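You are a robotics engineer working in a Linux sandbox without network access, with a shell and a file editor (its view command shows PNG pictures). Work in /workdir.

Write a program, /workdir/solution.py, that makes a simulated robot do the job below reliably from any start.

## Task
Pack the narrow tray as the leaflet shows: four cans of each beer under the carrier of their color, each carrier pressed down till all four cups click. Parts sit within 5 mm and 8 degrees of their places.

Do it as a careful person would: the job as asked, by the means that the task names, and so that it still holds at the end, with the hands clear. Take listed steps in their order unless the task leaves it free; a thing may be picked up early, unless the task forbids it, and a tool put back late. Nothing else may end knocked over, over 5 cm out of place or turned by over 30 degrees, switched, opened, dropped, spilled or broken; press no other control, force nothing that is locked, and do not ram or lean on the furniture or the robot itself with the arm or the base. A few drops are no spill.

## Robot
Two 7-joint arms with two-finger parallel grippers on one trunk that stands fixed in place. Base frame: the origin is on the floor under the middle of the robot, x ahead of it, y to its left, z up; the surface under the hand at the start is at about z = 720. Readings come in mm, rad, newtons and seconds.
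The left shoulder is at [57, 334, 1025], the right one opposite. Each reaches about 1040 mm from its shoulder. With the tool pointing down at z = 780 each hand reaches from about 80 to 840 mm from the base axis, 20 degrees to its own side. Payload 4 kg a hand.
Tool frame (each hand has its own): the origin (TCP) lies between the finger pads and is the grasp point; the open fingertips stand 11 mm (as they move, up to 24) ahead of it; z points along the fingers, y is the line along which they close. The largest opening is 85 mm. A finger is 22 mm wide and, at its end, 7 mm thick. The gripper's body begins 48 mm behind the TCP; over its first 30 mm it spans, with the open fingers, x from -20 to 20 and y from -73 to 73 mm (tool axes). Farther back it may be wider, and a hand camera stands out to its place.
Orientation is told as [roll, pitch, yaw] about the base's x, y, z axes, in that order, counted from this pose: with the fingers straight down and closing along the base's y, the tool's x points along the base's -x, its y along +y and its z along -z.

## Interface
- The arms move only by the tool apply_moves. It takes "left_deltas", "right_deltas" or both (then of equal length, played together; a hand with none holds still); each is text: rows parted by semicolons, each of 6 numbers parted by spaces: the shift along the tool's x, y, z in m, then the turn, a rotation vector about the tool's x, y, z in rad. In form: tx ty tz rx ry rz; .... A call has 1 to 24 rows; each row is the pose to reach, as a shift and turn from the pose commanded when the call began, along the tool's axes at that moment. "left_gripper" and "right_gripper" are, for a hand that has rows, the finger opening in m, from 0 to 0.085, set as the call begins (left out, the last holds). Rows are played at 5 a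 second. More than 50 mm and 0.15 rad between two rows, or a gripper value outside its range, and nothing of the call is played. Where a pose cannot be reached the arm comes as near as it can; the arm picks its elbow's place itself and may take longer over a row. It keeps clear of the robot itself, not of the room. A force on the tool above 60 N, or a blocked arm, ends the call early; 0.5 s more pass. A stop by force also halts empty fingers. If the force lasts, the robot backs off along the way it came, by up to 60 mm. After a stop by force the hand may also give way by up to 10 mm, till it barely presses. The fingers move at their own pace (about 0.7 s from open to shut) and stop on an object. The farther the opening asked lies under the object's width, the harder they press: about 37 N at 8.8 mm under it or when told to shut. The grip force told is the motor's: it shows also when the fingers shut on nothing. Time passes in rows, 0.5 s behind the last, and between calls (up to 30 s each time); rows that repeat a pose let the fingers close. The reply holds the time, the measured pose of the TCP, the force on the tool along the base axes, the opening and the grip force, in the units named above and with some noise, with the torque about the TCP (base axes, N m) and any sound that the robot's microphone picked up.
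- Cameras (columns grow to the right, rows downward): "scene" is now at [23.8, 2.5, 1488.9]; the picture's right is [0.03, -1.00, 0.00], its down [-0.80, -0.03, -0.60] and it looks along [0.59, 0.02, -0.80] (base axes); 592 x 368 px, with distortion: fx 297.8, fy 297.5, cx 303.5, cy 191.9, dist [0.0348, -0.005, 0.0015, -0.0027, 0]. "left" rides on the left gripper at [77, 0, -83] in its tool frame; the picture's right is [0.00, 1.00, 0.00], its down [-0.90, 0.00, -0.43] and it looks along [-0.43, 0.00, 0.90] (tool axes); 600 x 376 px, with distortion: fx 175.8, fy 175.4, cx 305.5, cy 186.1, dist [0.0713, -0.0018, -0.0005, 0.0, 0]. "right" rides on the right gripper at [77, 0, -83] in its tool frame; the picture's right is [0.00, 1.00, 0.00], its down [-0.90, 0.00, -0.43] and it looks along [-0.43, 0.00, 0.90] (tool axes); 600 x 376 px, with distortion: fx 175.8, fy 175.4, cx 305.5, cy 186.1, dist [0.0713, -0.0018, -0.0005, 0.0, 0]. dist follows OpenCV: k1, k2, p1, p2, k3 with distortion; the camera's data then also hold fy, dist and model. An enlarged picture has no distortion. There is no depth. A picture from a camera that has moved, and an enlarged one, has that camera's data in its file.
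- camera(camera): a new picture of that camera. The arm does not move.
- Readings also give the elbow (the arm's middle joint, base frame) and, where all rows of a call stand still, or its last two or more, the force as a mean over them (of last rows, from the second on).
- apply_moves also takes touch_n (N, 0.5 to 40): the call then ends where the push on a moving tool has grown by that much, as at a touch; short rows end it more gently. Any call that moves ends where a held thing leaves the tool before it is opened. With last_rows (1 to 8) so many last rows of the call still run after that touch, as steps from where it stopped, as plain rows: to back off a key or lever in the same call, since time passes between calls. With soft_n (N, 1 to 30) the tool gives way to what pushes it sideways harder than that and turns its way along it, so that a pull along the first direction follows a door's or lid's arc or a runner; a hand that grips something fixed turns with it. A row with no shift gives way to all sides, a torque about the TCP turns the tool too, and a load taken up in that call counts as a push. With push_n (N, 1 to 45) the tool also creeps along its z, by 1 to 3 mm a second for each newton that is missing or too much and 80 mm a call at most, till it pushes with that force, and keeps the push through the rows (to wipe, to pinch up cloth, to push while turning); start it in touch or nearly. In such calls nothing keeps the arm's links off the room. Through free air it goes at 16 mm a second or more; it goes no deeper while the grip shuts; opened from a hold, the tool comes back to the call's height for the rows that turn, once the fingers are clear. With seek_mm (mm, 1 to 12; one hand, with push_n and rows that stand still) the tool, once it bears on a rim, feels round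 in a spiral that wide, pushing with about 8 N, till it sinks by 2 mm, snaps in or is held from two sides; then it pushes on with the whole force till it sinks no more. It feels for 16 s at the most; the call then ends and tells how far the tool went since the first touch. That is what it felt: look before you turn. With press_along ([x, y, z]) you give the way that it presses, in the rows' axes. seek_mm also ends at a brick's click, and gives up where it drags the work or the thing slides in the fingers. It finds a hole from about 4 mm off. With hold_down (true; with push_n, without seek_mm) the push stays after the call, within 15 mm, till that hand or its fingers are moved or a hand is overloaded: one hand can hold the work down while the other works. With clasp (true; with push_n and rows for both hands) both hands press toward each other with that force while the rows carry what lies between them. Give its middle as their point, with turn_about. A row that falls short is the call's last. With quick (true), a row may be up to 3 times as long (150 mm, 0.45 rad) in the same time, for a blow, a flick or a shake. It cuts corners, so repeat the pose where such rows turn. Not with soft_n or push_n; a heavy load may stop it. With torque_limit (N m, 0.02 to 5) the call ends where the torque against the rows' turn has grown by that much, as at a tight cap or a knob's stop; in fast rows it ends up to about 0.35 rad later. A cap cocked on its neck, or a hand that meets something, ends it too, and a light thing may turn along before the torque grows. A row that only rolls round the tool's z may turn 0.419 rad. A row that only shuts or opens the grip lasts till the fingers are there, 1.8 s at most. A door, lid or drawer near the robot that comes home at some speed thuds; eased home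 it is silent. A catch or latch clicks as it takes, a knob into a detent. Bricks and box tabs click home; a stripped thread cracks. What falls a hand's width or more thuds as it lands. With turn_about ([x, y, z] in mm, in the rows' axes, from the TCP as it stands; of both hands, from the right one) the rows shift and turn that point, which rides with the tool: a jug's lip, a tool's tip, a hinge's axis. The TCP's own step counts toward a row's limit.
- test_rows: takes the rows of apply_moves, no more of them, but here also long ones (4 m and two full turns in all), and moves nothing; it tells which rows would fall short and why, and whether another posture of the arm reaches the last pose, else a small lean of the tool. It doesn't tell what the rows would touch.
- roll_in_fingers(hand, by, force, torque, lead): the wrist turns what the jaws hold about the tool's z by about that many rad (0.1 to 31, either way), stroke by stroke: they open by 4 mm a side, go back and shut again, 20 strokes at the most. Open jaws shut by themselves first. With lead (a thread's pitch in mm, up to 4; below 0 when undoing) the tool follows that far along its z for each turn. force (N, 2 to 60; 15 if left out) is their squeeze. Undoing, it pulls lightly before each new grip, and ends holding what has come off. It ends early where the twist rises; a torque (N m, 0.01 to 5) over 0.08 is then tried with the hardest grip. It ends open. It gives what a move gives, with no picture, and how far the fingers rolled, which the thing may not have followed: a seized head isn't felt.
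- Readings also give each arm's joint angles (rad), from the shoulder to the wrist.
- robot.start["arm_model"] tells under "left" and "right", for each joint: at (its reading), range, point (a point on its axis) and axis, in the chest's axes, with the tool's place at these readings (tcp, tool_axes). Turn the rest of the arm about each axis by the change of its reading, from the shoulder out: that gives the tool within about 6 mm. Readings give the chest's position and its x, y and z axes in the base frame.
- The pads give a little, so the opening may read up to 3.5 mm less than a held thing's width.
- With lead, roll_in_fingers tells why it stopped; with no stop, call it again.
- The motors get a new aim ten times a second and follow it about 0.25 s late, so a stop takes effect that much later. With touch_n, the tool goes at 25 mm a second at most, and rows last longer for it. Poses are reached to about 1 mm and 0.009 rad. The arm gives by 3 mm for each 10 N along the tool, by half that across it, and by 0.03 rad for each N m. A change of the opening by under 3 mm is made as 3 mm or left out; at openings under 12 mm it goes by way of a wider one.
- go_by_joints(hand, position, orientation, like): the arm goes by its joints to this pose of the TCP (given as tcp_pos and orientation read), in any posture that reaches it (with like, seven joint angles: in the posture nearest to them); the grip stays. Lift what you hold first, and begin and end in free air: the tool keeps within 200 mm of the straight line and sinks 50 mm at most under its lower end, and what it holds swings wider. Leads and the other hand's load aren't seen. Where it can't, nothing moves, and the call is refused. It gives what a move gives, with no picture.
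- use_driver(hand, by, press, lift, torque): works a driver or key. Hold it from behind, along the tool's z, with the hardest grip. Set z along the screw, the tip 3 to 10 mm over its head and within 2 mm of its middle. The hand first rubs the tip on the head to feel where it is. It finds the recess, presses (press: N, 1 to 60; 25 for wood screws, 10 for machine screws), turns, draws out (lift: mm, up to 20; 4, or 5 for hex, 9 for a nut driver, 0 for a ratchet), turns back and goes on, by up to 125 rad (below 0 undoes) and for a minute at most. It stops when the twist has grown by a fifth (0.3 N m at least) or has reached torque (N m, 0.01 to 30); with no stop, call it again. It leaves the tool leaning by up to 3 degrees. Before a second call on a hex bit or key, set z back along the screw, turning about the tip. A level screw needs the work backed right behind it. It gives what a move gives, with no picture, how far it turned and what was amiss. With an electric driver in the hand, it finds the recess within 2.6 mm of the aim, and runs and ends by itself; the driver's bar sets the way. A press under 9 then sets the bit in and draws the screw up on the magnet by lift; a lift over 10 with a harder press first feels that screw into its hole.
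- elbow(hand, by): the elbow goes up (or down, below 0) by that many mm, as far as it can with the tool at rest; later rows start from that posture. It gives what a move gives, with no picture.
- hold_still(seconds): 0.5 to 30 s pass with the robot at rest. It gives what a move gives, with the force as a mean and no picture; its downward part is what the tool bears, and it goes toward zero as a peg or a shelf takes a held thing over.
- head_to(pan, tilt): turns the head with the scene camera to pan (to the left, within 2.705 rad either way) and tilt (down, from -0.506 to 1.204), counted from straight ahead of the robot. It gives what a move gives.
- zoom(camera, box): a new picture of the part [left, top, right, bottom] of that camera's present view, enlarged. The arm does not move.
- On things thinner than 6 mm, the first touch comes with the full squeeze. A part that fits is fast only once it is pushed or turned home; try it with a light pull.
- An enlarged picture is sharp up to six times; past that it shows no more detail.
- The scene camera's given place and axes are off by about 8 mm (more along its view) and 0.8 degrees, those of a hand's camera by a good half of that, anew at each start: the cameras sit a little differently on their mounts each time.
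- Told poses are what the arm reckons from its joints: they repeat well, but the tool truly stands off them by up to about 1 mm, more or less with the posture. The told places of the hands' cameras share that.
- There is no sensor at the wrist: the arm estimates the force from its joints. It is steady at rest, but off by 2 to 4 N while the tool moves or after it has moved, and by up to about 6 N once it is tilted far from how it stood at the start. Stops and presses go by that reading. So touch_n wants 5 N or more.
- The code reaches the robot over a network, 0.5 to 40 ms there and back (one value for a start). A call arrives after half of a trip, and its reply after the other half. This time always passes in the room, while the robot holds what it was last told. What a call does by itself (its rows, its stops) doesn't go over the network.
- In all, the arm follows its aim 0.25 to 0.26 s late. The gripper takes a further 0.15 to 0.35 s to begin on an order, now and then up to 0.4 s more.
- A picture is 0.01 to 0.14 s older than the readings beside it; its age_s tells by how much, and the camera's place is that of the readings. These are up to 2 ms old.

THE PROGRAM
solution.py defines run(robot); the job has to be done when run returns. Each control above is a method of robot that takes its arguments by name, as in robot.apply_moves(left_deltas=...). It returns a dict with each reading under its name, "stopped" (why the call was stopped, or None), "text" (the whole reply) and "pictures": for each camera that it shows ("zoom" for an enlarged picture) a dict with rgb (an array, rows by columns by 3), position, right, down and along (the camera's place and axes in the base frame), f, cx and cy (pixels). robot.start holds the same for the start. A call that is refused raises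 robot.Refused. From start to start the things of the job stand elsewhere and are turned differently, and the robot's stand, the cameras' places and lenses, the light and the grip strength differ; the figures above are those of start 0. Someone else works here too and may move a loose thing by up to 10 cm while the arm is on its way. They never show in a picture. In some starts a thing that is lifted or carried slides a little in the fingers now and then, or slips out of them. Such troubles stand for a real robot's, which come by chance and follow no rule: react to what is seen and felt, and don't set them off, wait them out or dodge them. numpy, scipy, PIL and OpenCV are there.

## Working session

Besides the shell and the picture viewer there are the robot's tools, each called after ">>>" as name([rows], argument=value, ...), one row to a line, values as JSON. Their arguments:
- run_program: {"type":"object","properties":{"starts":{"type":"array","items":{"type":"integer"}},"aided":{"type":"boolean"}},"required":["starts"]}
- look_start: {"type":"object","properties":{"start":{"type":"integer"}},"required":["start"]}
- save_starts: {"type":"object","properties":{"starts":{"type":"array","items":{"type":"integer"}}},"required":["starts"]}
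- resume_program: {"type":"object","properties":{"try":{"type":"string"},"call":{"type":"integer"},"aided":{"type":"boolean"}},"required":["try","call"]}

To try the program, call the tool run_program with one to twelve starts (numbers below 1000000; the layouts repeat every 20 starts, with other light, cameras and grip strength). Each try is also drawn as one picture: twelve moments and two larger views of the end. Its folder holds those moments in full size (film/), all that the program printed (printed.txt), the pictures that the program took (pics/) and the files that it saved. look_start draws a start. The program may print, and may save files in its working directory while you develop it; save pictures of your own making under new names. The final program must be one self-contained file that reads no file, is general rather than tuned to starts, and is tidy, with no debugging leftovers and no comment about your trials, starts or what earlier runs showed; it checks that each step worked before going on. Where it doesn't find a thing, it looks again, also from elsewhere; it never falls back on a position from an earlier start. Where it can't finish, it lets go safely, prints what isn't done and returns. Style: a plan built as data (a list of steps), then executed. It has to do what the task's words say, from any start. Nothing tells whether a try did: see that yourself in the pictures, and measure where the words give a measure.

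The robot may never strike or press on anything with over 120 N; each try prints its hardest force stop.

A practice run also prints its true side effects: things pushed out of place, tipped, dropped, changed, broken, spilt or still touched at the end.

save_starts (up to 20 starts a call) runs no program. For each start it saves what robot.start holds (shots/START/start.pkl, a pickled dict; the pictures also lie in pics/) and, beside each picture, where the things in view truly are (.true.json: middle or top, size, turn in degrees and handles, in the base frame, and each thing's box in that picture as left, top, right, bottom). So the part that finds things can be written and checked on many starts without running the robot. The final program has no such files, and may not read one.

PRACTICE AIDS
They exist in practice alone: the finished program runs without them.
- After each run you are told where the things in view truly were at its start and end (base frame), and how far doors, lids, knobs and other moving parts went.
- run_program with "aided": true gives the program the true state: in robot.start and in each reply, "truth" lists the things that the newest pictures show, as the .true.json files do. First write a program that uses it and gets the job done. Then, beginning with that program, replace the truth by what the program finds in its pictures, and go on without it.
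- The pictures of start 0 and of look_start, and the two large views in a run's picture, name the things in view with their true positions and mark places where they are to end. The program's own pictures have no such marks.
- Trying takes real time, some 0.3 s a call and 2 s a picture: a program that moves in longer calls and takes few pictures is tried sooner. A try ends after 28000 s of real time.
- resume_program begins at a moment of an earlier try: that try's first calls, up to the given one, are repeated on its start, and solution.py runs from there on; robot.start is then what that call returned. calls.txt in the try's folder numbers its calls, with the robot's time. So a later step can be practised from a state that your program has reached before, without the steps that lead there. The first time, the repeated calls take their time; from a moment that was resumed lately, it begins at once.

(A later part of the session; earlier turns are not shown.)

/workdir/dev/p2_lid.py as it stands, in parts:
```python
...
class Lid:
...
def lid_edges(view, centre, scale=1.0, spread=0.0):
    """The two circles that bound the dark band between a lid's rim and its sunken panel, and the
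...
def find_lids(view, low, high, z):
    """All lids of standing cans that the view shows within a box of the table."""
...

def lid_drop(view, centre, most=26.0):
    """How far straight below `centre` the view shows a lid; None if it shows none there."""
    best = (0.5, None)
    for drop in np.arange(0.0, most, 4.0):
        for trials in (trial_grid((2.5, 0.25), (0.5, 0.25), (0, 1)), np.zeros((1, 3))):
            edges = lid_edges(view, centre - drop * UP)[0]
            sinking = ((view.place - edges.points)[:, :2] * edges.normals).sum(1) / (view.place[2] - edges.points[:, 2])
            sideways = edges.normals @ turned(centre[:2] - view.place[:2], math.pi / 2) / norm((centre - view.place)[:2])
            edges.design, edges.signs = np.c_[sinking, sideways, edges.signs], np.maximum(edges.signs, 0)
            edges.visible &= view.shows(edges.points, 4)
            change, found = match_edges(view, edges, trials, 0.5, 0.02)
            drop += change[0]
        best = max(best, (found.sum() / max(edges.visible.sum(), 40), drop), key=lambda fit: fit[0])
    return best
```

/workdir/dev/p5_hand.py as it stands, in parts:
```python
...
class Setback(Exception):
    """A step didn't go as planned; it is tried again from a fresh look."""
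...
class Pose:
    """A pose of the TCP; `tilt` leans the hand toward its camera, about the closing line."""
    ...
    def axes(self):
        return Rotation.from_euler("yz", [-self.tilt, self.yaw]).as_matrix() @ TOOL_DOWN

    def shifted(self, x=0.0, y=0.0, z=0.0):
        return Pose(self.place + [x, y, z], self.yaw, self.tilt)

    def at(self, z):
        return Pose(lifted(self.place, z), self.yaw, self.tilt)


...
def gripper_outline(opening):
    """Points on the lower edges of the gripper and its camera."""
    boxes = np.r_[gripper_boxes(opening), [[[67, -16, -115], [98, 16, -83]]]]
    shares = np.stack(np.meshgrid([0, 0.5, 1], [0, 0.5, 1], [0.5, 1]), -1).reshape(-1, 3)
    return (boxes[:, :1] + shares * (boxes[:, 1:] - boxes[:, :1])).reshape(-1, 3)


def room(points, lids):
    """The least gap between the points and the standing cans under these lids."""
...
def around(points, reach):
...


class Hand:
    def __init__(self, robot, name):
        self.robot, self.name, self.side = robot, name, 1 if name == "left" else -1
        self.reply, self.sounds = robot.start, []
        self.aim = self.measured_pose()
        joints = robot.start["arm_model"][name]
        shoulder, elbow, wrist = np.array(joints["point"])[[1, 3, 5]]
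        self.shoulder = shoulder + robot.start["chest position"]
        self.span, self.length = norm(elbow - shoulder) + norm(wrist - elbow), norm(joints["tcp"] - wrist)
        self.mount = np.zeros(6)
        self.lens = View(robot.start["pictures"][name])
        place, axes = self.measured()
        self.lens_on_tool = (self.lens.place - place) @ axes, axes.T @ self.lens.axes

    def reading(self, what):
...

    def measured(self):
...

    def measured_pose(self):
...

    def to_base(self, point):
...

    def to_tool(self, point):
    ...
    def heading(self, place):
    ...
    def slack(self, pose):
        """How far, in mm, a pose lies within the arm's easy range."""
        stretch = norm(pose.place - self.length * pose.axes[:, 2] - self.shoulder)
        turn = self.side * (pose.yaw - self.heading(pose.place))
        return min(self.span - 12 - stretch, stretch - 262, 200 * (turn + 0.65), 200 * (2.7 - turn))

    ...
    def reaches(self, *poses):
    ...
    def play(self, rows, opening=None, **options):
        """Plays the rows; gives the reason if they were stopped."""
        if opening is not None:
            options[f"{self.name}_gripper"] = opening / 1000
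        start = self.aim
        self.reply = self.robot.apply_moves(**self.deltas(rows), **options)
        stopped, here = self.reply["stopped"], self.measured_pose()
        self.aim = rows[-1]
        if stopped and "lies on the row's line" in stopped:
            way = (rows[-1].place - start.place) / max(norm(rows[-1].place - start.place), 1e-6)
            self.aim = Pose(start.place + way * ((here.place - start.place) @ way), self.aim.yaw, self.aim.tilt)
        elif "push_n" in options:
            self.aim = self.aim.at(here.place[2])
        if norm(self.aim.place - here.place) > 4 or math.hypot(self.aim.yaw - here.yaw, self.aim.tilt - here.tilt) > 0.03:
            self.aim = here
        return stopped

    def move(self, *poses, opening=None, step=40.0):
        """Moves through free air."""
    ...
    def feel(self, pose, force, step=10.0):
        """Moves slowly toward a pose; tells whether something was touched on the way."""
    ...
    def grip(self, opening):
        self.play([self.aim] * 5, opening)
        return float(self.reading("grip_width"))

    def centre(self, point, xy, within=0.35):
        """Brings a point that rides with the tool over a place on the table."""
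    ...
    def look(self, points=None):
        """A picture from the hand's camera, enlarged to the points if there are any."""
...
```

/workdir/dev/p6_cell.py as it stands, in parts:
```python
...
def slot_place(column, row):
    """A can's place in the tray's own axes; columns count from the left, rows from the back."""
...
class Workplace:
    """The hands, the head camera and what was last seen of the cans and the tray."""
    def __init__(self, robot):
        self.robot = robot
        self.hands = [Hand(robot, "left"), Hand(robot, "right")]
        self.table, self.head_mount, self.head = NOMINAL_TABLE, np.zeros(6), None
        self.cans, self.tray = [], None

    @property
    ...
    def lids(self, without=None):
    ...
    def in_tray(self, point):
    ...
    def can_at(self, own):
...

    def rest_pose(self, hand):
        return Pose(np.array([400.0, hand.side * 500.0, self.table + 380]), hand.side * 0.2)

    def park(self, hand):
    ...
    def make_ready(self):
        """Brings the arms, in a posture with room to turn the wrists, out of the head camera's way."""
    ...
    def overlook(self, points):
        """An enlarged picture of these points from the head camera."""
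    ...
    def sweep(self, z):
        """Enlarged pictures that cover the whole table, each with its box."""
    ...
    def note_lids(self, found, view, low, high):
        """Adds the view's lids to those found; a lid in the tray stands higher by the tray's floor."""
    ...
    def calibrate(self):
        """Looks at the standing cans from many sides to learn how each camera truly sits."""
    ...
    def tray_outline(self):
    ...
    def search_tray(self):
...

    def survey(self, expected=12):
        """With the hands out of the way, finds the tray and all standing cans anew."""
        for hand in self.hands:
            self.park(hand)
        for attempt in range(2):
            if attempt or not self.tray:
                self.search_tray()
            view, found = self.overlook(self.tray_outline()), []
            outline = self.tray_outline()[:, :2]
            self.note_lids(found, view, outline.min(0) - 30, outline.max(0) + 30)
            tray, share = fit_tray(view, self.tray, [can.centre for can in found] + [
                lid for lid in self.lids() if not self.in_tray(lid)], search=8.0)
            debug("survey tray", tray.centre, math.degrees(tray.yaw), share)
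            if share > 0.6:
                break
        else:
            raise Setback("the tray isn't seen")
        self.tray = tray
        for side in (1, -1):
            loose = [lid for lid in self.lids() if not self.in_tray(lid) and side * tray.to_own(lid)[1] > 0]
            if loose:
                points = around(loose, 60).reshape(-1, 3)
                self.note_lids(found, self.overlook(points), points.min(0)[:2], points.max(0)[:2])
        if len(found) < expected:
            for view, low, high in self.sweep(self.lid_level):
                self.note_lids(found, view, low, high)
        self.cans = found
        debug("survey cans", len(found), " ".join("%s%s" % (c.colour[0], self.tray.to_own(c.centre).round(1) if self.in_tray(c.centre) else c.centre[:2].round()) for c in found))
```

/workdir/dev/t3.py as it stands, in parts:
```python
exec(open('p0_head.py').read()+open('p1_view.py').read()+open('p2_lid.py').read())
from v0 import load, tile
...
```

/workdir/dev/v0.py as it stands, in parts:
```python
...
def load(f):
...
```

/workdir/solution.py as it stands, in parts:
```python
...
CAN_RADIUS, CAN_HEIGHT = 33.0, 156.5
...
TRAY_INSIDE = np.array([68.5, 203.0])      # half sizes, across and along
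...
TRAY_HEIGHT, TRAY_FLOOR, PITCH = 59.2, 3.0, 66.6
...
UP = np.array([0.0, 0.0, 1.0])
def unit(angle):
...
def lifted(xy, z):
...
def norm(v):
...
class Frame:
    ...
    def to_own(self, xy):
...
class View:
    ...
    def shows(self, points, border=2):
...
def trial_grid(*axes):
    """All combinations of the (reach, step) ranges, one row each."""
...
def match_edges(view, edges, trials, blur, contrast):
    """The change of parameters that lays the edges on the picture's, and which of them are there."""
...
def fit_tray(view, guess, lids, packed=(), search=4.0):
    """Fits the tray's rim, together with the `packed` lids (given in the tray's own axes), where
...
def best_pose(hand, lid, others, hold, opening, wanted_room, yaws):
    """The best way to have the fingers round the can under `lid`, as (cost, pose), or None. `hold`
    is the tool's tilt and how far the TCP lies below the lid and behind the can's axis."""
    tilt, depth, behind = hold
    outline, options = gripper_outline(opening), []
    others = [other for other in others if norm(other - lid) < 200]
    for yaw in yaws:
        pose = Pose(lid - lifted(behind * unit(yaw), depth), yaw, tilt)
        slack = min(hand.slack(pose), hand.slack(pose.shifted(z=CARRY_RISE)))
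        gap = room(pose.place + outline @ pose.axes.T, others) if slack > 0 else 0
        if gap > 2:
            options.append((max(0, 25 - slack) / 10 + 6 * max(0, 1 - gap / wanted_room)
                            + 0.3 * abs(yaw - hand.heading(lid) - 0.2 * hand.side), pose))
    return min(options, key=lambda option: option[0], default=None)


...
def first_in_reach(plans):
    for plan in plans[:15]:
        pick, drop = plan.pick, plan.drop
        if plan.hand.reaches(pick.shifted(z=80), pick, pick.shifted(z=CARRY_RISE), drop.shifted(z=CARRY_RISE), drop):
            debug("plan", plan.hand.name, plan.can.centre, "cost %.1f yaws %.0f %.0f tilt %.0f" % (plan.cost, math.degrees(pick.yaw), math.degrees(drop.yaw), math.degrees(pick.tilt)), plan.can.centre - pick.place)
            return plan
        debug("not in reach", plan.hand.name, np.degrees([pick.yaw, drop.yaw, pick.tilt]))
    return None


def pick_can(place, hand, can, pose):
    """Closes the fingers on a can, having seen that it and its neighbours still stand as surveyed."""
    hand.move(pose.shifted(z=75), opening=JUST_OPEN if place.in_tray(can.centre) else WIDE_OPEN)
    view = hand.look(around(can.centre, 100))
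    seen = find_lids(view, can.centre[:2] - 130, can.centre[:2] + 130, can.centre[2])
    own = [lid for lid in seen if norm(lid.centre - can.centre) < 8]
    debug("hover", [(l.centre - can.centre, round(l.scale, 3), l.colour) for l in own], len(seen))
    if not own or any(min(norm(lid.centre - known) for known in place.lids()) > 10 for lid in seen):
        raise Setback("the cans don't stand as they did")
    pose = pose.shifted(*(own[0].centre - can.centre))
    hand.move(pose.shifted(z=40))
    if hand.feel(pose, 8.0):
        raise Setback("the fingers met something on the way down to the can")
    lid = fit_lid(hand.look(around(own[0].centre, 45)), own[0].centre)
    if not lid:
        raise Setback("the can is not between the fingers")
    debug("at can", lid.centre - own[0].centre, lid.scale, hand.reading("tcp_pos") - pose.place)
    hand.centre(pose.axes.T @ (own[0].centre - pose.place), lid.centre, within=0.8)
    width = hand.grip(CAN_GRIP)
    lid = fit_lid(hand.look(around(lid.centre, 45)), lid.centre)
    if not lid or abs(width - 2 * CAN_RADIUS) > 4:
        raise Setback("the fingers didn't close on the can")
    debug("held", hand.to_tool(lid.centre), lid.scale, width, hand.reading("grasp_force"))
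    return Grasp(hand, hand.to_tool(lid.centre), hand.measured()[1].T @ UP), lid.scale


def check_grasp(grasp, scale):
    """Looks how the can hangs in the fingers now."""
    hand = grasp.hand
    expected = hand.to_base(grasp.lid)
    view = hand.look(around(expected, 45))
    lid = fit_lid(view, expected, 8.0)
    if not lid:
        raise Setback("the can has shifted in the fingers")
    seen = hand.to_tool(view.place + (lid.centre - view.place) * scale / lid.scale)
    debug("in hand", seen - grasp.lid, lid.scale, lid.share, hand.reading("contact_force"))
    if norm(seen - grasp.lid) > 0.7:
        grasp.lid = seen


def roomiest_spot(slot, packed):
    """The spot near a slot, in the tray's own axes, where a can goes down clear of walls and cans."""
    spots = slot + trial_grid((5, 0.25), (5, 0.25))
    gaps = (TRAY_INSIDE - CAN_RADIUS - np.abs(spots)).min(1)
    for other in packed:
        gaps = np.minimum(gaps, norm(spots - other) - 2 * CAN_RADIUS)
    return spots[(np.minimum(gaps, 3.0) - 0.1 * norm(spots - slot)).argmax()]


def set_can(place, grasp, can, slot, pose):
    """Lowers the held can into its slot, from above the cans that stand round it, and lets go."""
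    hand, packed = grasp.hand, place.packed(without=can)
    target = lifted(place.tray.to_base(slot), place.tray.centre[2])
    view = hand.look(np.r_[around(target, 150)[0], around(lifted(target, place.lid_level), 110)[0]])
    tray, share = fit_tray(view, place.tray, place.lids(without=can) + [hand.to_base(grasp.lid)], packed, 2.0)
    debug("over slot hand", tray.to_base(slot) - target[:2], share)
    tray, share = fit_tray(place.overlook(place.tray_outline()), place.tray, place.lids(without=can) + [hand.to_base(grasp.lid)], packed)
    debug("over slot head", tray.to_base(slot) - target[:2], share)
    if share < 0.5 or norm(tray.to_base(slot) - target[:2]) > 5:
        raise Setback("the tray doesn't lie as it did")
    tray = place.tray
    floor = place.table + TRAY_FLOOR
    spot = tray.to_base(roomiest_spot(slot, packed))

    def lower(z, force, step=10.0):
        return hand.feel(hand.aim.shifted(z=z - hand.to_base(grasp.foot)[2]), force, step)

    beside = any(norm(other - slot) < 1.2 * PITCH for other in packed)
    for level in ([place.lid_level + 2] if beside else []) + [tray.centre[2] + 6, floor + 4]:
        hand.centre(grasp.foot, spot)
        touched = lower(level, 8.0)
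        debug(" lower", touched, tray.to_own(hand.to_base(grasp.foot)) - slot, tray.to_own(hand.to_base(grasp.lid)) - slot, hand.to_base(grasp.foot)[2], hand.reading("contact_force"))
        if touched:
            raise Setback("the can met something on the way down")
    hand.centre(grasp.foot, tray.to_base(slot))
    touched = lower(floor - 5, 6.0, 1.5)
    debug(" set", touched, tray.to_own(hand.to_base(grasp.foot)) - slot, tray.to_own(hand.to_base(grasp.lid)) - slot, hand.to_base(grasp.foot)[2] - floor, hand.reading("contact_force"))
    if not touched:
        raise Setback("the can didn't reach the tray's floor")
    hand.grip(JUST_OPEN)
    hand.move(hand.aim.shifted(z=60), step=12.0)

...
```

```bash
cd /workdir/dev; python - <<'EOF'
s=open('p2_lid.py').read()
s=s[:s.index("def lid_drop")]+'''def lid_drop(view, centre, most=26.0):
    """How far straight below `centre` a close view shows a lid; None if it shows none there."""
    across, fits = unit(math.atan2(*(centre - view.place)[1::-1]) + math.pi / 2), []
    for drop in np.arange(0.0, most, 4.0):
        for trials in (trial_grid((2.5, 0.25), (0.5, 0.25), (0, 1)), np.zeros((1, 3))):
            edges = lid_edges(view, centre - drop * UP)[0]
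            rays = view.place - edges.points
            edges.design = np.c_[(rays[:, :2] * edges.normals).sum(1) / rays[:, 2], edges.normals @ across, edges.signs]
            edges.signs = np.maximum(edges.signs, 0)
            edges.visible &= view.shows(edges.points, 4)
            change, found = match_edges(view, edges, trials, 0.5, 0.02)
            drop += change[0]
        fits.append((found.sum() / max(edges.visible.sum(), 40), drop))
    share, drop = max(fits)
    debug("lid_drop", share, drop)
    return drop if share > 0.45 else None
'''
open('p2_lid.py','w').write(s)

s=open('p5_hand.py').read()
s=s.replace("200 * (turn + 0.65)","200 * (turn + 0.45)")
s=s.replace("        self.reply, self.sounds = robot.start, []\n","        self.reply, self.load = robot.start, None\n")
s=s.replace("        stopped, here = self.reply[\"stopped\"], self.measured_pose()\n","        stopped, here = self.reply[\"stopped\"], self.measured_pose()\n        debug_reply(self.reply)\n")
open('p5_hand.py','w').write(s)

s=open('p6_cell.py').read()
s=s.replace("        self.cans, self.tray = [], None\n","        self.cans, self.tray, self.stands = [], None, []\n")
old=s[s.index("    def survey(self"):]
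new='''    def survey_tray(self):
        """With the hands out of the way, finds the tray and the cans in it anew."""
        for hand in self.hands:
            self.park(hand)
        outside = [can for can in self.cans if not self.in_tray(can.centre)]
        for attempt in range(2):
            if attempt or not self.tray:
                self.search_tray()
            outline, found = self.tray_outline(), []
            view = self.overlook(outline)
            self.note_lids(found, view, outline.min(0)[:2] - 30, outline.max(0)[:2] + 30)
            tray, share = fit_tray(view, self.tray, [can.centre for can in found + outside], search=8.0)
            debug("survey tray", tray.centre, math.degrees(tray.yaw), share)
            if share > 0.55:
                self.tray = tray
                self.cans = [can for can in found if self.in_tray(can.centre)] + outside
                debug("  packed", " ".join("%s%s" % (c.colour[0], (lambda o: o - (np.floor(o / PITCH) + 0.5) * PITCH)(self.tray.to_own(c.centre)).round(1)) for c in sorted(self.cans, key=lambda c: -c.centre[1]) if self.in_tray(c.centre)))
                return
        raise Setback("the tray isn't seen")

    def survey(self):
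        """Finds the tray and all standing cans anew."""
        self.survey_tray()
        found = [can for can in self.cans if self.in_tray(can.centre)]
        for side in (1, -1):
            loose = [lid for lid in self.lids() if not self.in_tray(lid) and side * self.tray.to_own(lid)[1] > 0]
            if loose:
                points = around(loose, 60).reshape(-1, 3)
                self.note_lids(found, self.overlook(points), points.min(0)[:2], points.max(0)[:2])
        if len(found) < 12:
            for view, low, high in self.sweep(self.lid_level):
                self.note_lids(found, view, low, high)
        self.cans = found
        self.stands += [lid for lid in self.lids() if not self.in_tray(lid)
                        and all(norm(lid - stand) > 20 for stand in self.stands)]
        debug("survey cans", len(found), " ".join("%s%s" % (c.colour[0], c.centre[:2].round()) for c in found if not self.in_tray(c.centre)))
'''
s=s.replace(old,new)
open('p6_cell.py','w').write(s)
EOF
cat > p7_cans.py <<'EOF'

# ---------------------------------------------------------------- moving cans

CARRY_RISE = CAN_HEIGHT + 24
WIDE_OPEN, JUST_OPEN, CAN_GRIP = 85.0, 73.0, 54.0
DETOUR_COST = 8.0


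@dataclass
class Transfer:
    """A way to take a can to where its lid is at `target`."""
    cost: float
    hand: Hand
    can: Lid
    target: np.ndarray
    pick: Pose
    drop: Pose


@dataclass
class HeldCan:
    """`lid` and the upward `axis` are in the tool's axes; `home` is the pose in which it was taken."""
    lid: np.ndarray
    axis: np.ndarray
    home: Pose
    first_drop: float = 0.0
    slide: float = 0.0

    @property
    def foot(self):
        return self.lid - (CAN_HEIGHT + self.slide) * self.axis


def best_pose(hand, lid, others, hold, opening, wanted_room, yaws):
    """The best way to have the fingers round the can under `lid`, as (cost, pose), or None. `hold`
    is the tool's tilt and how far the TCP lies below the lid and behind the can's axis."""
    tilt, depth, behind = hold
    outline, options = gripper_outline(opening), []
    others = [other for other in others if norm(other - lid) < 200]
    for yaw in yaws:
        pose = Pose(lid - lifted(behind * unit(yaw), depth), yaw, tilt)
        slack = min(hand.slack(pose), hand.slack(pose.shifted(z=CARRY_RISE)))
        gap = room(pose.place + outline @ pose.axes.T, others) if slack > 0 else 0
        if gap > 2:
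            options.append((max(0, 25 - slack) / 10 + 6 * max(0, 1 - gap / wanted_room)
                            + 0.3 * abs(yaw - hand.heading(lid) - 0.2 * hand.side), pose))
    return min(options, key=lambda option: option[0], default=None)


def plan_transfers(place, can, target, others):
    """Each hand's best ways, one for each tilt, to take a can to the target past the other lids."""
    yaws, plans = place.tray.yaw + np.radians(np.arange(-180, 181, 7.5)), []
    pick_room, drop_room = ((JUST_OPEN, 4) if place.in_tray(lid) else (WIDE_OPEN, 10) for lid in (can.centre, target))
    for hand in place.hands:
        for tilt in np.radians([0, 8, 14, 20, 25]):
            options = []
            for depth, aside in ((18, 0), (18, 3), (18, -3), (15, 0), (15, 3), (12, 0), (12, 3)):
                hold = tilt, depth, 7 * math.tan(tilt) + aside
                drop = best_pose(hand, target, others, hold, *drop_room, yaws)
                pick = drop and best_pose(hand, can.centre, others, hold, *pick_room, yaws)
                if pick:
                    cost = pick[0] + drop[0] + 6 * tilt + (18 - depth) / 2 + abs(aside) / 3
                    options.append(Transfer(cost, hand, can, target, pick[1], drop[1]))
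            plans += cheapest(options)[:1]
    return cheapest(plans)


def cheapest(plans):
    return sorted(plans, key=lambda plan: plan.cost)


def least_cost(plans):
    return plans[0].cost if plans else 3 * DETOUR_COST


def plan_detours(place, can, target):
    """Ways to stand a can where another one stood, for the other hand to take it on from there."""
    others, plans = place.lids(without=can), []
    for stand in place.free_stands(can):
        onward = plan_transfers(place, Lid(stand, 1.0, 1.0, can.colour), target, others)
        for plan in plan_transfers(place, can, stand, others) if onward else []:
            plan.cost += onward[0].cost + DETOUR_COST
            plans.append(plan)
    return plans


def plan_column(place, cans, targets):
    """Ways to put one of the cans at one of a column's targets; each is also charged with the best
    way that it leaves for the other can and target."""
    plans = []
    for can in cans:
        for target in targets:
            later = 0
            if len(cans) > 1 and len(targets) > 1:
                second, last = cans[can is cans[0]], targets[target is targets[0]]
                others = [lid for lid in place.lids(without=can) if lid is not second.centre] + [target]
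                later = least_cost(plan_transfers(place, second, last, others))
            ways = plan_transfers(place, can, target, place.lids(without=can))
            for plan in ways + (plan_detours(place, can, target) if least_cost(ways) > DETOUR_COST else []):
                plan.cost += later
                plans.append(plan)
    return cheapest(plans)


def first_in_reach(plans):
    for plan in plans:
        pick, drop = plan.pick, plan.drop
        if plan.hand.reaches(pick.shifted(z=75), pick, pick.shifted(z=CARRY_RISE), drop.shifted(z=CARRY_RISE), drop):
            debug("plan", plan.hand.name, plan.can.colour, plan.can.centre[:2], plan.target[:2], "cost %.1f yaws %.0f %.0f tilt %.0f" % (plan.cost, math.degrees(pick.yaw), math.degrees(drop.yaw), math.degrees(pick.tilt)), plan.can.centre - pick.place, "t", plan.hand.reply["time_s"])
            return plan
        debug("not in reach", plan.hand.name, np.degrees([pick.yaw, drop.yaw, pick.tilt]))
    return None


def seen_drop(hand):
    """How far the held can's lid is seen below where it was taken to be."""
    expected = hand.to_base(hand.load.lid)
    drop = lid_drop(hand.look(around([expected, expected - 12 * UP], 42)), expected)
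    if drop is None:
        raise Setback("the can isn't seen in the fingers")
    return drop


def pick_can(place, plan):
    """Closes the fingers on a can, having seen that it and its neighbours still stand as surveyed."""
    hand, known = plan.hand, plan.can.centre
    hand.move(plan.pick.shifted(z=75), opening=JUST_OPEN if place.in_tray(known) else WIDE_OPEN)
    seen = find_lids(hand.look(around(known, 100)), known[:2] - 130, known[:2] + 130, known[2])
    own = [lid.centre for lid in seen if norm(lid.centre - known) < 8]
    if not own or any(min(norm(lid.centre - np.array(place.lids()))) > 10 for lid in seen):
        debug("hover", known, [l.centre for l in seen])
        raise Setback("the cans don't stand as they did")
    lid = own[0]
    pose = plan.pick.shifted(*(lid - known))
    hand.move(pose.shifted(z=40))
    if hand.feel(pose, 8.0):
        raise Setback("the fingers met something on the way down to the can")
    hand.centre(pose.axes.T @ (lid - pose.place), lid, within=0.8)
    between_pads = np.array([1.0, 0.0, 1.0])
    hand.load = HeldCan(hand.to_tool(lid) * between_pads, hand.measured()[1][2] * between_pads, hand.aim)
    if abs(hand.grip(CAN_GRIP) - 2 * CAN_RADIUS) > 4:
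        raise Setback("the fingers didn't close on the can")
    hand.load.first_drop = seen_drop(hand)
    debug(" picked", lid - known, hand.load.first_drop, hand.reading("grip_width"), hand.reading("grasp_force"))
    if abs(hand.load.first_drop) > 3:
        raise Setback("the can doesn't sit well in the fingers")


def roomiest_spot(slot, packed):
    """The spot near a slot, in the tray's own axes, where a can goes down clear of walls and cans."""
    spots = slot + trial_grid((5, 0.25), (5, 0.25))
    gaps = (TRAY_INSIDE - CAN_RADIUS - np.abs(spots)).min(1)
    for other in packed:
        gaps = np.minimum(gaps, norm(spots - other) - 2 * CAN_RADIUS)
    return spots[(np.minimum(gaps, 3.0) - 0.1 * norm(spots - slot)).argmax()]


def lower_can(hand, z, force=8.0, step=10.0):
    """Lowers the held can's foot to a height; tells whether it touched something before."""
    return hand.feel(hand.aim.shifted(z=z - hand.to_base(hand.load.foot)[2]), force, step)


def release_can(hand, floor, opening):
    """Stands the held can on the floor just below it, lets go and draws the fingers up."""
    touched = lower_can(hand, floor - 5, 6.0, 1.5)
    debug(" set", touched, hand.to_base(hand.load.foot), hand.to_base(hand.load.foot)[2] - floor, hand.reading("contact_force"))
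    if not touched:
        raise Setback("the can didn't reach the floor")
    hand.load = None
    hand.grip(opening)
    hand.move(hand.aim.shifted(z=60), step=12.0)


def descend(hand, spot, levels, floor):
    """Lowers the held can over a spot, level by level, until it hangs just above the floor."""
    for level in [*levels, floor + 4]:
        hand.centre(hand.load.foot, spot)
        if lower_can(hand, level):
            height = hand.to_base(hand.load.foot)[2] - floor
            hand.load.slide = seen_drop(hand) - hand.load.first_drop
            debug(" touched at", height, "slide", hand.load.slide, hand.reading("contact_force"))
            if hand.to_base(hand.load.foot)[2] > floor + 3:
                raise Setback("the can met something on the way down")
            hand.move(hand.aim.shifted(z=4))
            return


def set_in_tray(place, plan):
    hand, tray, packed = plan.hand, place.tray, place.packed(without=plan.can)
    slot, floor = tray.to_own(plan.target), place.table + TRAY_FLOOR
    hiding = place.lids(without=plan.can) + [hand.to_base(hand.load.lid)]
    seen, share = fit_tray(place.overlook(place.tray_outline()), tray, hiding, packed)
    debug(" over slot", seen.to_base(slot) - plan.target[:2], share, "slide", hand.load.slide)
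    if share < 0.5 or norm(seen.to_base(slot) - plan.target[:2]) > 2.5:
        raise Setback("the tray doesn't lie as it did")
    beside = any(norm(other - slot) < 1.2 * PITCH for other in packed)
    levels = [place.lid_level + 2] * beside + [tray.centre[2] + 6]
    descend(hand, tray.to_base(roomiest_spot(slot, packed)), levels, floor)
    hand.centre(hand.load.foot, plan.target)
    debug(" aimed", tray.to_own(hand.to_base(hand.load.foot)) - slot)
    release_can(hand, floor, JUST_OPEN)


def transfer(place, plan):
    hand = plan.hand
    pick_can(place, plan)
    hand.move(hand.aim.shifted(z=CARRY_RISE), step=30.0)
    hand.move(plan.drop.shifted(z=CARRY_RISE))
    hand.load.slide = seen_drop(hand) - hand.load.first_drop
    if place.in_tray(plan.target):
        set_in_tray(place, plan)
    else:
        descend(hand, plan.target, [], place.table)
        release_can(hand, place.table, WIDE_OPEN)
    plan.can.centre = plan.target


def put_can_back(place, hand):
    """Stands the held can where it was taken from, or just lets go if it hasn't left that place."""
    home = hand.load.home
    if norm(hand.aim.place - home.place) > 3:
        hand.move(hand.aim.at(home.place[2] + CARRY_RISE), step=20.0)
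        hand.move(home.shifted(z=CARRY_RISE), step=30.0)
        if not hand.feel(home.shifted(z=-5), 8.0) or hand.aim.place[2] > home.place[2] + 30:
            raise Setback("the can's former place is taken")
    hand.load = None
    hand.grip(JUST_OPEN if place.in_tray(home.place) else WIDE_OPEN)


def pack_column(place, colour, column):
    """Stands two cans of a colour in a column of the tray."""
    slots = [slot_place(column, row) for row in (0, 1)]
    for _ in range(6):
        targets = [lifted(place.tray.to_base(slot), place.lid_level + TRAY_FLOOR)
                   for slot in slots if not place.can_at(slot)]
        if not targets:
            return
        loose = [can for can in place.cans if can.colour == colour and not place.in_tray(can.centre)]
        loose.sort(key=lambda can: -can.centre[1])
        if not loose:
            raise Setback(f"no {colour} can is seen standing")
        plan = first_in_reach(plan_column(place, loose[:len(targets)], targets))
        if not plan:
            raise Setback(f"no way is found to bring a {colour} can to its place")
        transfer(place, plan)
        place.survey_tray() if place.in_tray(plan.target) else place.survey()
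    raise Setback(f"the {colour} cans don't stay in their places")
EOF
python - <<'EOF'
s=open('/workdir/dev/p6_cell.py').read()
s=s.replace('''    def rest_pose(self''','''    def free_stands(self, can):
        """Places where cans have stood and where there is room for this one now."""
        return [stand for stand in self.stands if norm(stand - can.centre) > 60
                and all(norm(stand - lid) > 90 for lid in self.lids(without=can))
                and np.any(np.abs(self.tray.to_own(stand)) > TRAY_INSIDE + CAN_RADIUS + 15)]

    def rest_pose(self''')
open('/workdir/dev/p6_cell.py','w').write(s)
EOF
cat > dbg.py <<'EOF'


def debug(*a):
    np.set_printoptions(precision=2, suppress=True, linewidth=200)
    print(*[round(float(x), 3) if isinstance(x, (float, np.floating)) else x for x in a])

KNOWN = ("time_s", "left", "right", "chest", "head pan")
def debug_reply(reply):
    extra = [l for l in reply["text"].split("\n") if not l.startswith(KNOWN) and "as much as was asked" not in l]
    if extra:
        print("  REPLY t=%.1f" % reply["time_s"], " | ".join(extra))
EOF
cat > m1.py <<'EOF'

def recover(place):
    for hand in place.hands:
        if hand.load and abs(hand.reading("grip_width") - 66) < 5:
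            put_can_back(place, hand)
        hand.load = None
    place.survey()

def run(robot):
    place = Workplace(robot)
    place.make_ready()
    place.calibrate()
    debug("CAL", (place.table, place.head_mount.tolist(), [h.mount.tolist() for h in place.hands]))
    place.survey()
    for column in range(6):
        for attempt in range(3):
            try:
                if attempt: recover(place)
                pack_column(place, ("orange", "blue", "white")[column // 2], column)
                break
            except Setback as e:
                print("SETBACK", e)
        else:
            robot.camera(camera="scene")
            return
    debug("DONE")
EOF
cat p[0-9]_*.py dbg.py m1.py > ../solution.py; python -c "exec(open('/workdir/solution.py').read())"; python -m pyflakes ../solution.py 2>&1 | head
```

```text
python3.13: No module named pyflakes
```

>>> run_program(starts=[0,1,2,3,4,5,6,7])

```text
start 0: the program ran to its end; ended at 184 s after 168 calls; force stops 0; side effects: none; picture: runs/014_start0/film.png
truly, at the start (base frame, mm): 
truly, at the end (base frame, mm): 
4.751272599291325, 6.343780515529879, 0.0015091324725436468, -0.012385369085359626, 0.00274617099987798]])
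survey tray [580.02   8.47 779.21] 2.988 0.988
  packed 
survey cans 12 b[397. 305.] o[527. 283.] w[388. 437.] o[735. 372.] b[572. 431.] w[630. 298.] o[ 422. -276.] o[ 528. -405.] b[ 420. -385.] b[ 668. -283.] w[ 557. -275.] w[ 682. -408.]
plan left orange [734.7  372.47] [604.6  176.48] cost 1.5 yaws 18 -5 tilt 14 [ 1.66  0.54 18.  ] t 27.5
lid_drop 0.956 0.432
 picked [0.6  0.12 0.  ] 0.432 65.1 37.0
lid_drop 0.926 0.114
 over slot [ 0.13 -0.12] 0.992 slide -0.317
 aimed [-0.66 -0.54]
 set True [604.56 175.7  725.52] 2.516 [-1.7  1.1 -3.2]
survey tray [580.03   8.34 779.21] 2.996 0.97
  packed o[ 0.2 -0. ]
plan left orange [526.84 282.56] [538.07 172.87] cost 0.0 yaws 3 -5 tilt 0 [ 0.  0. 18.] t 88.2
lid_drop 1.0 -0.147
 picked [ 1.53 -0.25  0.  ] -0.147 65.5 36.9
lid_drop 0.987 -0.307
 over slot [0.09 0.06] 0.992 slide -0.16
 aimed [0.64 0.04]
 set True [539.11 173.24 724.07] 1.063 [-1.8 -0.8 -3.1]
survey tray [579.97   8.52 779.21] 3.007 0.981
  packed o[ 0.2 -0.2] o[1.  0.7]
plan right orange [ 422.4  -275.95] [607.99 110.03] cost 4.2 yaws -4 56 tilt 20 [ 2.54 -0.2  18.  ] t 43.5
lid_drop 0.875 -0.416
 picked [ 0.56 -0.44  0.  ] -0.416 66.0 37.1
  REPLY t=139.2 heard: thud | stopped in row 7 (right hand): the held thing left the tool; the commanded pose is now the measured one
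SETBACK the right hand was stopped: stopped in row 7 (right hand): the held thing left the tool; the commanded pose is now the measured one
  REPLY t=140.9 heard: thud
survey tray [579.95   8.55 779.21] 3.004 0.981
  packed o[ 0.2 -0.2] o[1.  0.7]
survey cans 11 b[397. 305.] w[388. 437.] b[572. 431.] w[630. 298.] b[ 420. -385.] b[ 668. -283.] o[ 528. -408.] w[ 558. -274.] w[ 682. -408.]
plan right orange [ 528.06 -408.  ] [541.46 106.56] cost 1.0 yaws -19 56 tilt 8 [ 0.93 -0.33 18.  ] t 140.9
lid_drop 0.871 -0.577
 picked [0.18 0.17 0.  ] -0.577 65.5 36.7
lid_drop 0.771 -0.517
 over slot [-0.04  0.05] 0.994 slide 0.06
 aimed [-0.02  0.11]
 set True [542.22 107.35 724.05] 1.043 [ 1.1 -0.7 -0.4]
survey tray [579.78   8.67 779.21] 3.015 0.888
  packed o[ 0.2 -0.2] o[1.  0.7] o[1.7 1.3]
SETBACK no orange can is seen standing
survey tray [579.88   8.65 779.21] 3.013 0.898
  packed o[ 0.2 -0.2] o[1.  0.7] o[1.7 1.3]
survey cans 11 b[397. 304.] w[388. 437.] b[572. 431.] w[630. 298.] b[ 420. -385.] b[ 668. -283.] w[ 558. -273.] w[ 682. -408.]
SETBACK no orange can is seen standing

start 1: the program crashed; ended at 28 s after 32 calls; force stops 0; side effects: none; picture: runs/014_start1/film.png
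truly, at the start (base frame, mm): 
truly, at the end (base frame, mm): 
Traceback (most recent call last):
  File "solution.py", line 1128, in run
    place.calibrate()
    ~~~~~~~~~~~~~~~^^
  File "solution.py", line 797, in calibrate
    self.park(hand)
    ~~~~~~~~~^^^^^^
  File "solution.py", line 739, in park
    hand.move(rest, step=48.0)
    ~~~~~~~~~^^^^^^^^^^^^^^^^^
  File "solution.py", line 615, in move
    raise Setback(f"the {self.name} hand fell short of its aim")
<run_path>.Setback: the left hand fell short of its aim

start 2: the program ran to its end; ended at 363 s after 290 calls; force stops 0; side effects: none; picture: runs/014_start2/film.png
truly, at the start (base frame, mm): 
truly, at the end (base frame, mm): 
 picked [-0.47 -0.19  0.  ] -0.135 65.9 42.8
lid_drop 0.676 -0.179
 over slot [-0.01 -0.18] 0.963 slide -0.044
 aimed [0.16 0.03]
 set True [589.82  81.32 724.28] 1.148 [-0.1 -1.  -2.3]
survey tray [620.61 -19.92 779.33] -1.669 0.898
  packed o[0.5 0.1] o[1.  1.1] o[0.1 0.7] o[1.8 1.7]
plan right blue [453.53 249.95] [654.86  12.39] cost 3.6 yaws 51 43 tilt 14 [ 1.1   1.35 18.  ] t 217.0
lid_drop 0.794 -0.559
 picked [0.71 0.45 0.  ] -0.559 65.9 43.2
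lid_drop 0.765 -0.611
 over slot [-0.03 -0.06] 0.962 slide -0.052
 aimed [-0.03  0.11]
 set True [655.66  13.09 724.49] 1.357 [-0.8 -0.2 -1.4]
survey tray [620.57 -19.91 779.33] -1.66 0.868
  packed o[0.5 0.1] o[1.  1.1] o[0.2 0.7] o[1.8 1.7] b[1.4 0.5]
plan left blue [598.8 381.6] [588.25  14.34] cost 0.8 yaws 13 -47 tilt 0 [ 0.  0. 18.] t 129.2
lid_drop 1.0 0.984
 picked [ 0.64 -0.04  0.  ] 0.984 65.1 43.1
lid_drop 0.908 0.732
 over slot [-0.12 -0.05] 0.957 slide -0.252
 aimed [0.19 0.52]
 set True [588.85  14.46 725.38] 2.251 [ 0.1  0.6 -3.5]
survey tray [620.56 -19.97 779.33] -1.671 0.841
  packed o[0.5 0.1] o[1. 1.] o[0.1 0.7] o[1.8 1.7] b[1.5 1.5] b[1.5 0.5]
plan right blue [ 736.34 -329.74] [652.87 -54.23] cost 4.0 yaws 6 43 tilt 14 [ 4.72  0.48 18.  ] t 262.9
lid_drop 0.829 -0.053
 picked [-0.09 -0.61  0.  ] -0.053 65.5 43.1
lid_drop 0.765 0.419
 over slot [-0.13 -0.01] 0.956 slide 0.472
 aimed [0.37 0.33]
 set True [653.39 -53.03 723.66] 0.524 [ 0.2  0.2 -2.1]
survey tray [620.58 -19.87 779.33] -1.667 0.821
  packed o[0.5 0.1] o[1.  1.1] o[0.1 0.7] o[1.8 1.7] b[1.5 1.5] b[1.5 0.5] b[0.6 0.7]
plan right blue [ 423.07 -431.56] [586.33 -52.18] cost 0.6 yaws -24 43 tilt 0 [ 0.  0. 18.] t 348.1
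lid_drop 0.808 -0.418
 picked [-0.32  0.2   0.  ] -0.418 65.5 43.2
  REPLY t=357.9 heard: thud, thud | stopped in row 8 (right hand): the held thing left the tool; the commanded pose is now the measured one
SETBACK the right hand was stopped: stopped in row 8 (right hand): the held thing left the tool; the commanded pose is now the measured one
survey tray [620.58 -19.84 779.33] -1.657 0.804
  packed o[0.5 0.1] o[1. 1.] o[0.2 0.7] o[1.8 1.7] b[1.4 1.5] b[1.5 0.5] b[0.6 0.7]
survey cans 11 w[473. 386.] w[757. 241.] w[ 569. -331.] w[ 681. -425.]
SETBACK no blue can is seen standing
survey tray [620.57 -19.93 779.33] -1.667 0.821
  packed o[0.5 0.1] o[1. 1.] o[0.1 0.7] o[1.8 1.7] b[1.4 1.5] b[1.4 0.5] b[0.6 0.7]
survey cans 11 w[473. 386.] w[757. 241.] w[ 569. -331.] w[ 680. -425.]
SETBACK no blue can is seen standing

start 3: the program crashed; ended at 29 s after 32 calls; force stops 0; side effects: none; picture: runs/014_start3/film.png
truly, at the start (base frame, mm): 
truly, at the end (base frame, mm): 
Traceback (most recent call last):
  File "solution.py", line 1128, in run
    place.calibrate()
    ~~~~~~~~~~~~~~~^^
  File "solution.py", line 797, in calibrate
    self.park(hand)
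    ~~~~~~~~~^^^^^^
  File "solution.py", line 739, in park
    hand.move(rest, step=48.0)
    ~~~~~~~~~^^^^^^^^^^^^^^^^^
  File "solution.py", line 615, in move
    raise Setback(f"the {self.name} hand fell short of its aim")
<run_path>.Setback: the left hand fell short of its aim

start 4: the program ran to its end; ended at 380 s after 291 calls; force stops 0; side effects: none; picture: runs/014_start4/film.png
truly, at the start (base frame, mm): 
truly, at the end (base frame, mm): 
id_drop 0.878 -0.197
 over slot [-0.09  0.01] 0.963 slide -0.133
 aimed [ 0.08 -0.26]
 set True [546.94  10.65 724.81] 1.239 [ 1.8  1.1 -2. ]
survey tray [579.76 -88.9  779.77] 0.106 0.934
  packed o[0.9 0.9] o[1.3 0.5] o[-0.1 -0.7] o[-0.1 -1. ]
plan right blue [397.58 199.47] [613.   -55.53] cost 3.6 yaws 45 -60 tilt 8 [ 0.69  0.7  18.  ] t 229.8
lid_drop 1.0 0.442
 picked [1.09 0.27 0.  ] 0.442 66.0 41.4
lid_drop 0.819 2.27
 over slot [ 0.05 -0.15] 0.973 slide 1.828
 aimed [-0.12 -0.01]
 set True [613.34 -55.6  725.24] 1.671 [ 1.  -0.6 -2.2]
survey tray [579.89 -89.03 779.77] 0.091 0.928
  packed o[0.8 0.9] o[1.3 0.5] o[-0.2 -0.7] o[-0.1 -1.1] b[ 0.8 -0.2]
plan left blue [628.53 326.2 ] [546.54 -55.78] cost 2.4 yaws 8 45 tilt 0 [ 2.97  0.4  18.  ] t 140.9
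lid_drop 1.0 -0.016
 picked [ 1.26 -0.25  0.  ] -0.016 66.0 41.6
lid_drop 1.0 -0.122
 over slot [-0.04 -0.01] 0.972 slide -0.106
 aimed [-0.47  0.28]
 set True [547.07 -56.01 724.77] 1.209 [-0.1  0.  -1.6]
survey tray [579.89 -88.9  779.77] 0.089 0.922
  packed o[0.8 0.9] o[1.3 0.6] o[-0.2 -0.7] o[-0.2 -0.8] b[ 0.7 -0.1] b[ 0.6 -0.3]
plan right blue [ 647.81 -366.03] [ 546.64 -122.25] cost 2.0 yaws -15 -52 tilt 0 [ 0.  0. 18.] t 276.0
lid_drop 1.0 0.238
 picked [ 0.46 -0.87  0.  ] 0.238 66.0 42.1
  REPLY t=330.6 heard: thud | stopped in row 7 (right hand): the held thing left the tool; the commanded pose is now the measured one
SETBACK the right hand was stopped: stopped in row 7 (right hand): the held thing left the tool; the commanded pose is now the measured one
survey tray [579.84 -88.8  779.77] 0.068 0.922
  packed o[0.7 0.8] o[1.2 0.5] o[-0.2 -0.7] o[-0.2 -0.9] b[ 0.7 -0.2] b[ 0.6 -0.4]
survey cans 11 w[443. 356.] w[676. 184.] b[ 400. -521.] w[ 541. -372.] w[ 633. -484.]
plan right blue [ 399.79 -521.24] [ 613.18 -122.06] cost 0.3 yaws -37 -52 tilt 0 [ 0.  0. 18.] t 332.7
lid_drop 1.0 0.132
 picked [0.05 0.2  0.  ] 0.132 65.7 41.8
lid_drop 0.921 -0.229
 over slot [ 0.03 -0.15] 0.968 slide -0.361
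 aimed [-0.12 -0.32]
 set True [ 613.26 -122.09  724.93] 1.366 [ 0.8  1.1 -1.8]
survey tray [579.98 -88.8  779.77] 0.082 0.922
  packed o[0.7 0.9] o[1.1 0.6] o[-0.2 -0.7] o[-0.2 -0.8] b[ 0.7 -0.1] b[ 0.6 -0.3] b[-0.3 -0.5]
SETBACK no blue can is seen standing
survey tray [579.95 -88.94 779.77] 0.077 0.916
  packed o[0.7 0.8] o[1.2 0.5] o[-0.2 -0.7] o[-0.2 -0.9] b[ 0.7 -0.1] b[ 0.6 -0.3] b[-0.3 -0.6]
survey cans 11 w[443. 356.] w[676. 184.] w[ 633. -484.] w[ 541. -372.]
SETBACK no blue can is seen standing

start 5: the program crashed; ended at 28 s after 32 calls; force stops 0; side effects: none; picture: runs/014_start5/film.png
truly, at the start (base frame, mm): 
truly, at the end (base frame, mm): 
Traceback (most recent call last):
  File "solution.py", line 1128, in run
    place.calibrate()
    ~~~~~~~~~~~~~~~^^
  File "solution.py", line 797, in calibrate
    self.park(hand)
    ~~~~~~~~~^^^^^^
  File "solution.py", line 739, in park
    hand.move(rest, step=48.0)
    ~~~~~~~~~^^^^^^^^^^^^^^^^^
  File "solution.py", line 615, in move
    raise Setback(f"the {self.name} hand fell short of its aim")
<run_path>.Setback: the left hand fell short of its aim

start 6: the program crashed; ended at 43 s after 52 calls; force stops 0; side effects: none; picture: runs/014_start6/film.png
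truly, at the start (base frame, mm): 
truly, at the end (base frame, mm): 
Traceback (most recent call last):
  File "solution.py", line 1128, in run
    place.calibrate()
    ~~~~~~~~~~~~~~~^^
  File "solution.py", line 797, in calibrate
    self.park(hand)
    ~~~~~~~~~^^^^^^
  File "solution.py", line 739, in park
    hand.move(rest, step=48.0)
    ~~~~~~~~~^^^^^^^^^^^^^^^^^
  File "solution.py", line 615, in move
    raise Setback(f"the {self.name} hand fell short of its aim")
<run_path>.Setback: the right hand fell short of its aim

start 7: the program crashed; ended at 40 s after 32 calls; force stops 0; side effects: none; picture: runs/014_start7/film.png
truly, at the start (base frame, mm): 
truly, at the end (base frame, mm): 
Traceback (most recent call last):
  File "solution.py", line 1128, in run
    place.calibrate()
    ~~~~~~~~~~~~~~~^^
  File "solution.py", line 797, in calibrate
    self.park(hand)
    ~~~~~~~~~^^^^^^
  File "solution.py", line 739, in park
    hand.move(rest, step=48.0)
    ~~~~~~~~~^^^^^^^^^^^^^^^^^
  File "solution.py", line 615, in move
    raise Setback(f"the {self.name} hand fell short of its aim")
<run_path>.Setback: the left hand fell short of its aim
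```

```bash
cd /workdir/runs; python - <<'EOF'
from PIL import Image
ims=[Image.open(f'014_start{i}/film.png').crop((0,600,640,1000)) for i in (0,2,4,1)]
W=Image.new('RGB',(1280,800))
for k,m in enumerate(ims): W.paste(m,((k%2)*640,(k//2)*400))
W.save('/tmp/m.png')
EOF
tail -12 014_start1/calls.txt; tail -5 014_start7/calls.txt
```

```text
21 17.7 s apply_moves
22 17.7 s zoom
23 17.7 s test_rows
24 20.0 s apply_moves
25 20.0 s zoom
26 20.0 s test_rows
27 21.7 s apply_moves
28 21.7 s zoom
29 21.7 s test_rows
30 23.4 s apply_moves
31 23.4 s zoom
32 27.6 s apply_moves
28 34.5 s zoom
29 34.5 s test_rows
30 36.2 s apply_moves
31 36.2 s zoom
32 40.3 s apply_moves
```

View /tmp/m.png

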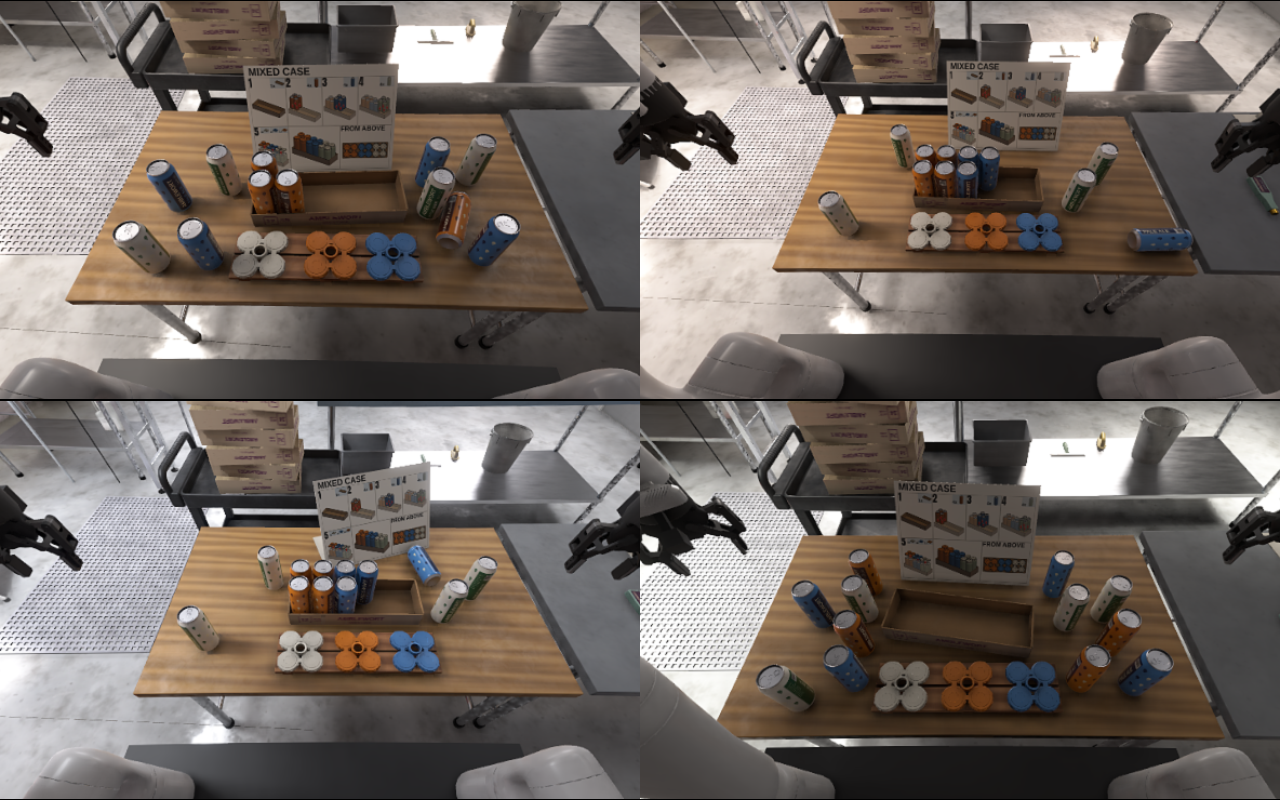

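```bash
cd /workdir/runs; grep -n "CAL" 014_start0/printed.txt 014_start2/printed.txt 014_start4/printed.txt; awk '$2>128 && $2<142' 014_start0/calls.txt; echo; awk '$2>350 && $2<360' 014_start2/calls.txt; echo; awk '$2>323 && $2<332' 014_start4/calls.txt; grep -h slide 014_start[024]/printed.txt | awk '{print $NF}' | tr '\n' ' '
```

```text
014_start0/printed.txt:7:CAL (np.float64(720.0068136106261), [3.795563316343133, 2.529464247442277, 14.923139058704676, 0.007103054679505702, -0.014019659319088997, -0.013261495862619427], [[-2.0743936248882653, 4.417798127720645, 8.20926728616841, 0.011394745433914744, 0.004168318031027593, 0.0004251256339417379], [0.77446943352143, -4.751272599291325, 6.343780515529879, 0.0015091324725436468, -0.012385369085359626, 0.00274617099987798]])
014_start2/printed.txt:7:CAL (np.float64(720.1313807693149), [-8.07275768305376, -1.670311430733762, -7.939466095050825, -0.005397922357705088, -0.0030695423758263247, -0.009960963509334194], [[-3.6584260859538227, 0.9929922214453476, -11.351258566316117, 0.006905367418579183, -0.003416799235762373, 0.0004847265209453444], [-0.7484128415543472, 2.4356473173128035, 1.8592797908404015, -0.0014837926865969404, -0.001769136953011728, 0.012547857880769777]])
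014_start4/printed.txt:7:CAL (np.float64(720.5656581292363), [0.13195381804623726, -4.847046814646233, 13.988672399929118, 0.0059804391850202965, 0.005807612332756967, -0.0034741741597068884], [[-3.680340744572733, 3.4109220684468315, -2.9871002495289614, 0.0005451589652375709, -0.0025920401944092594, -0.0027065531903737237], [-2.652369753845387, 0.9182062122284786, 5.350160206360252, 0.00510257045612909, 0.002594285249879875, 0.001889567559100772]])
113 128.8 s test_rows
114 131.1 s apply_moves
115 131.2 s zoom
116 132.2 s apply_moves
117 134.3 s apply_moves
118 135.3 s apply_moves
119 137.4 s apply_moves
120 137.4 s zoom
121 139.2 s apply_moves
122 140.9 s apply_moves
123 140.9 s zoom
124 141.3 s zoom
125 141.4 s zoom
126 141.6 s zoom
127 141.8 s zoom

264 350.5 s apply_moves
265 350.5 s zoom
266 351.6 s apply_moves
267 353.7 s apply_moves
268 355.8 s apply_moves
269 355.9 s zoom
270 357.9 s apply_moves
271 359.0 s apply_moves
272 359.1 s zoom
273 359.5 s zoom
274 359.6 s zoom
275 359.6 s zoom
276 359.8 s zoom

233 323.6 s apply_moves
234 323.6 s zoom
235 324.7 s apply_moves
236 326.8 s apply_moves
237 328.7 s apply_moves
238 328.7 s zoom
239 330.6 s apply_moves
-0.317 -0.16 0.06 -0.257 -0.191 -0.668 -0.044 -0.052 -0.252 0.472 -0.174 0.12 0.591 -0.133 1.828 -0.106 -0.361 
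```

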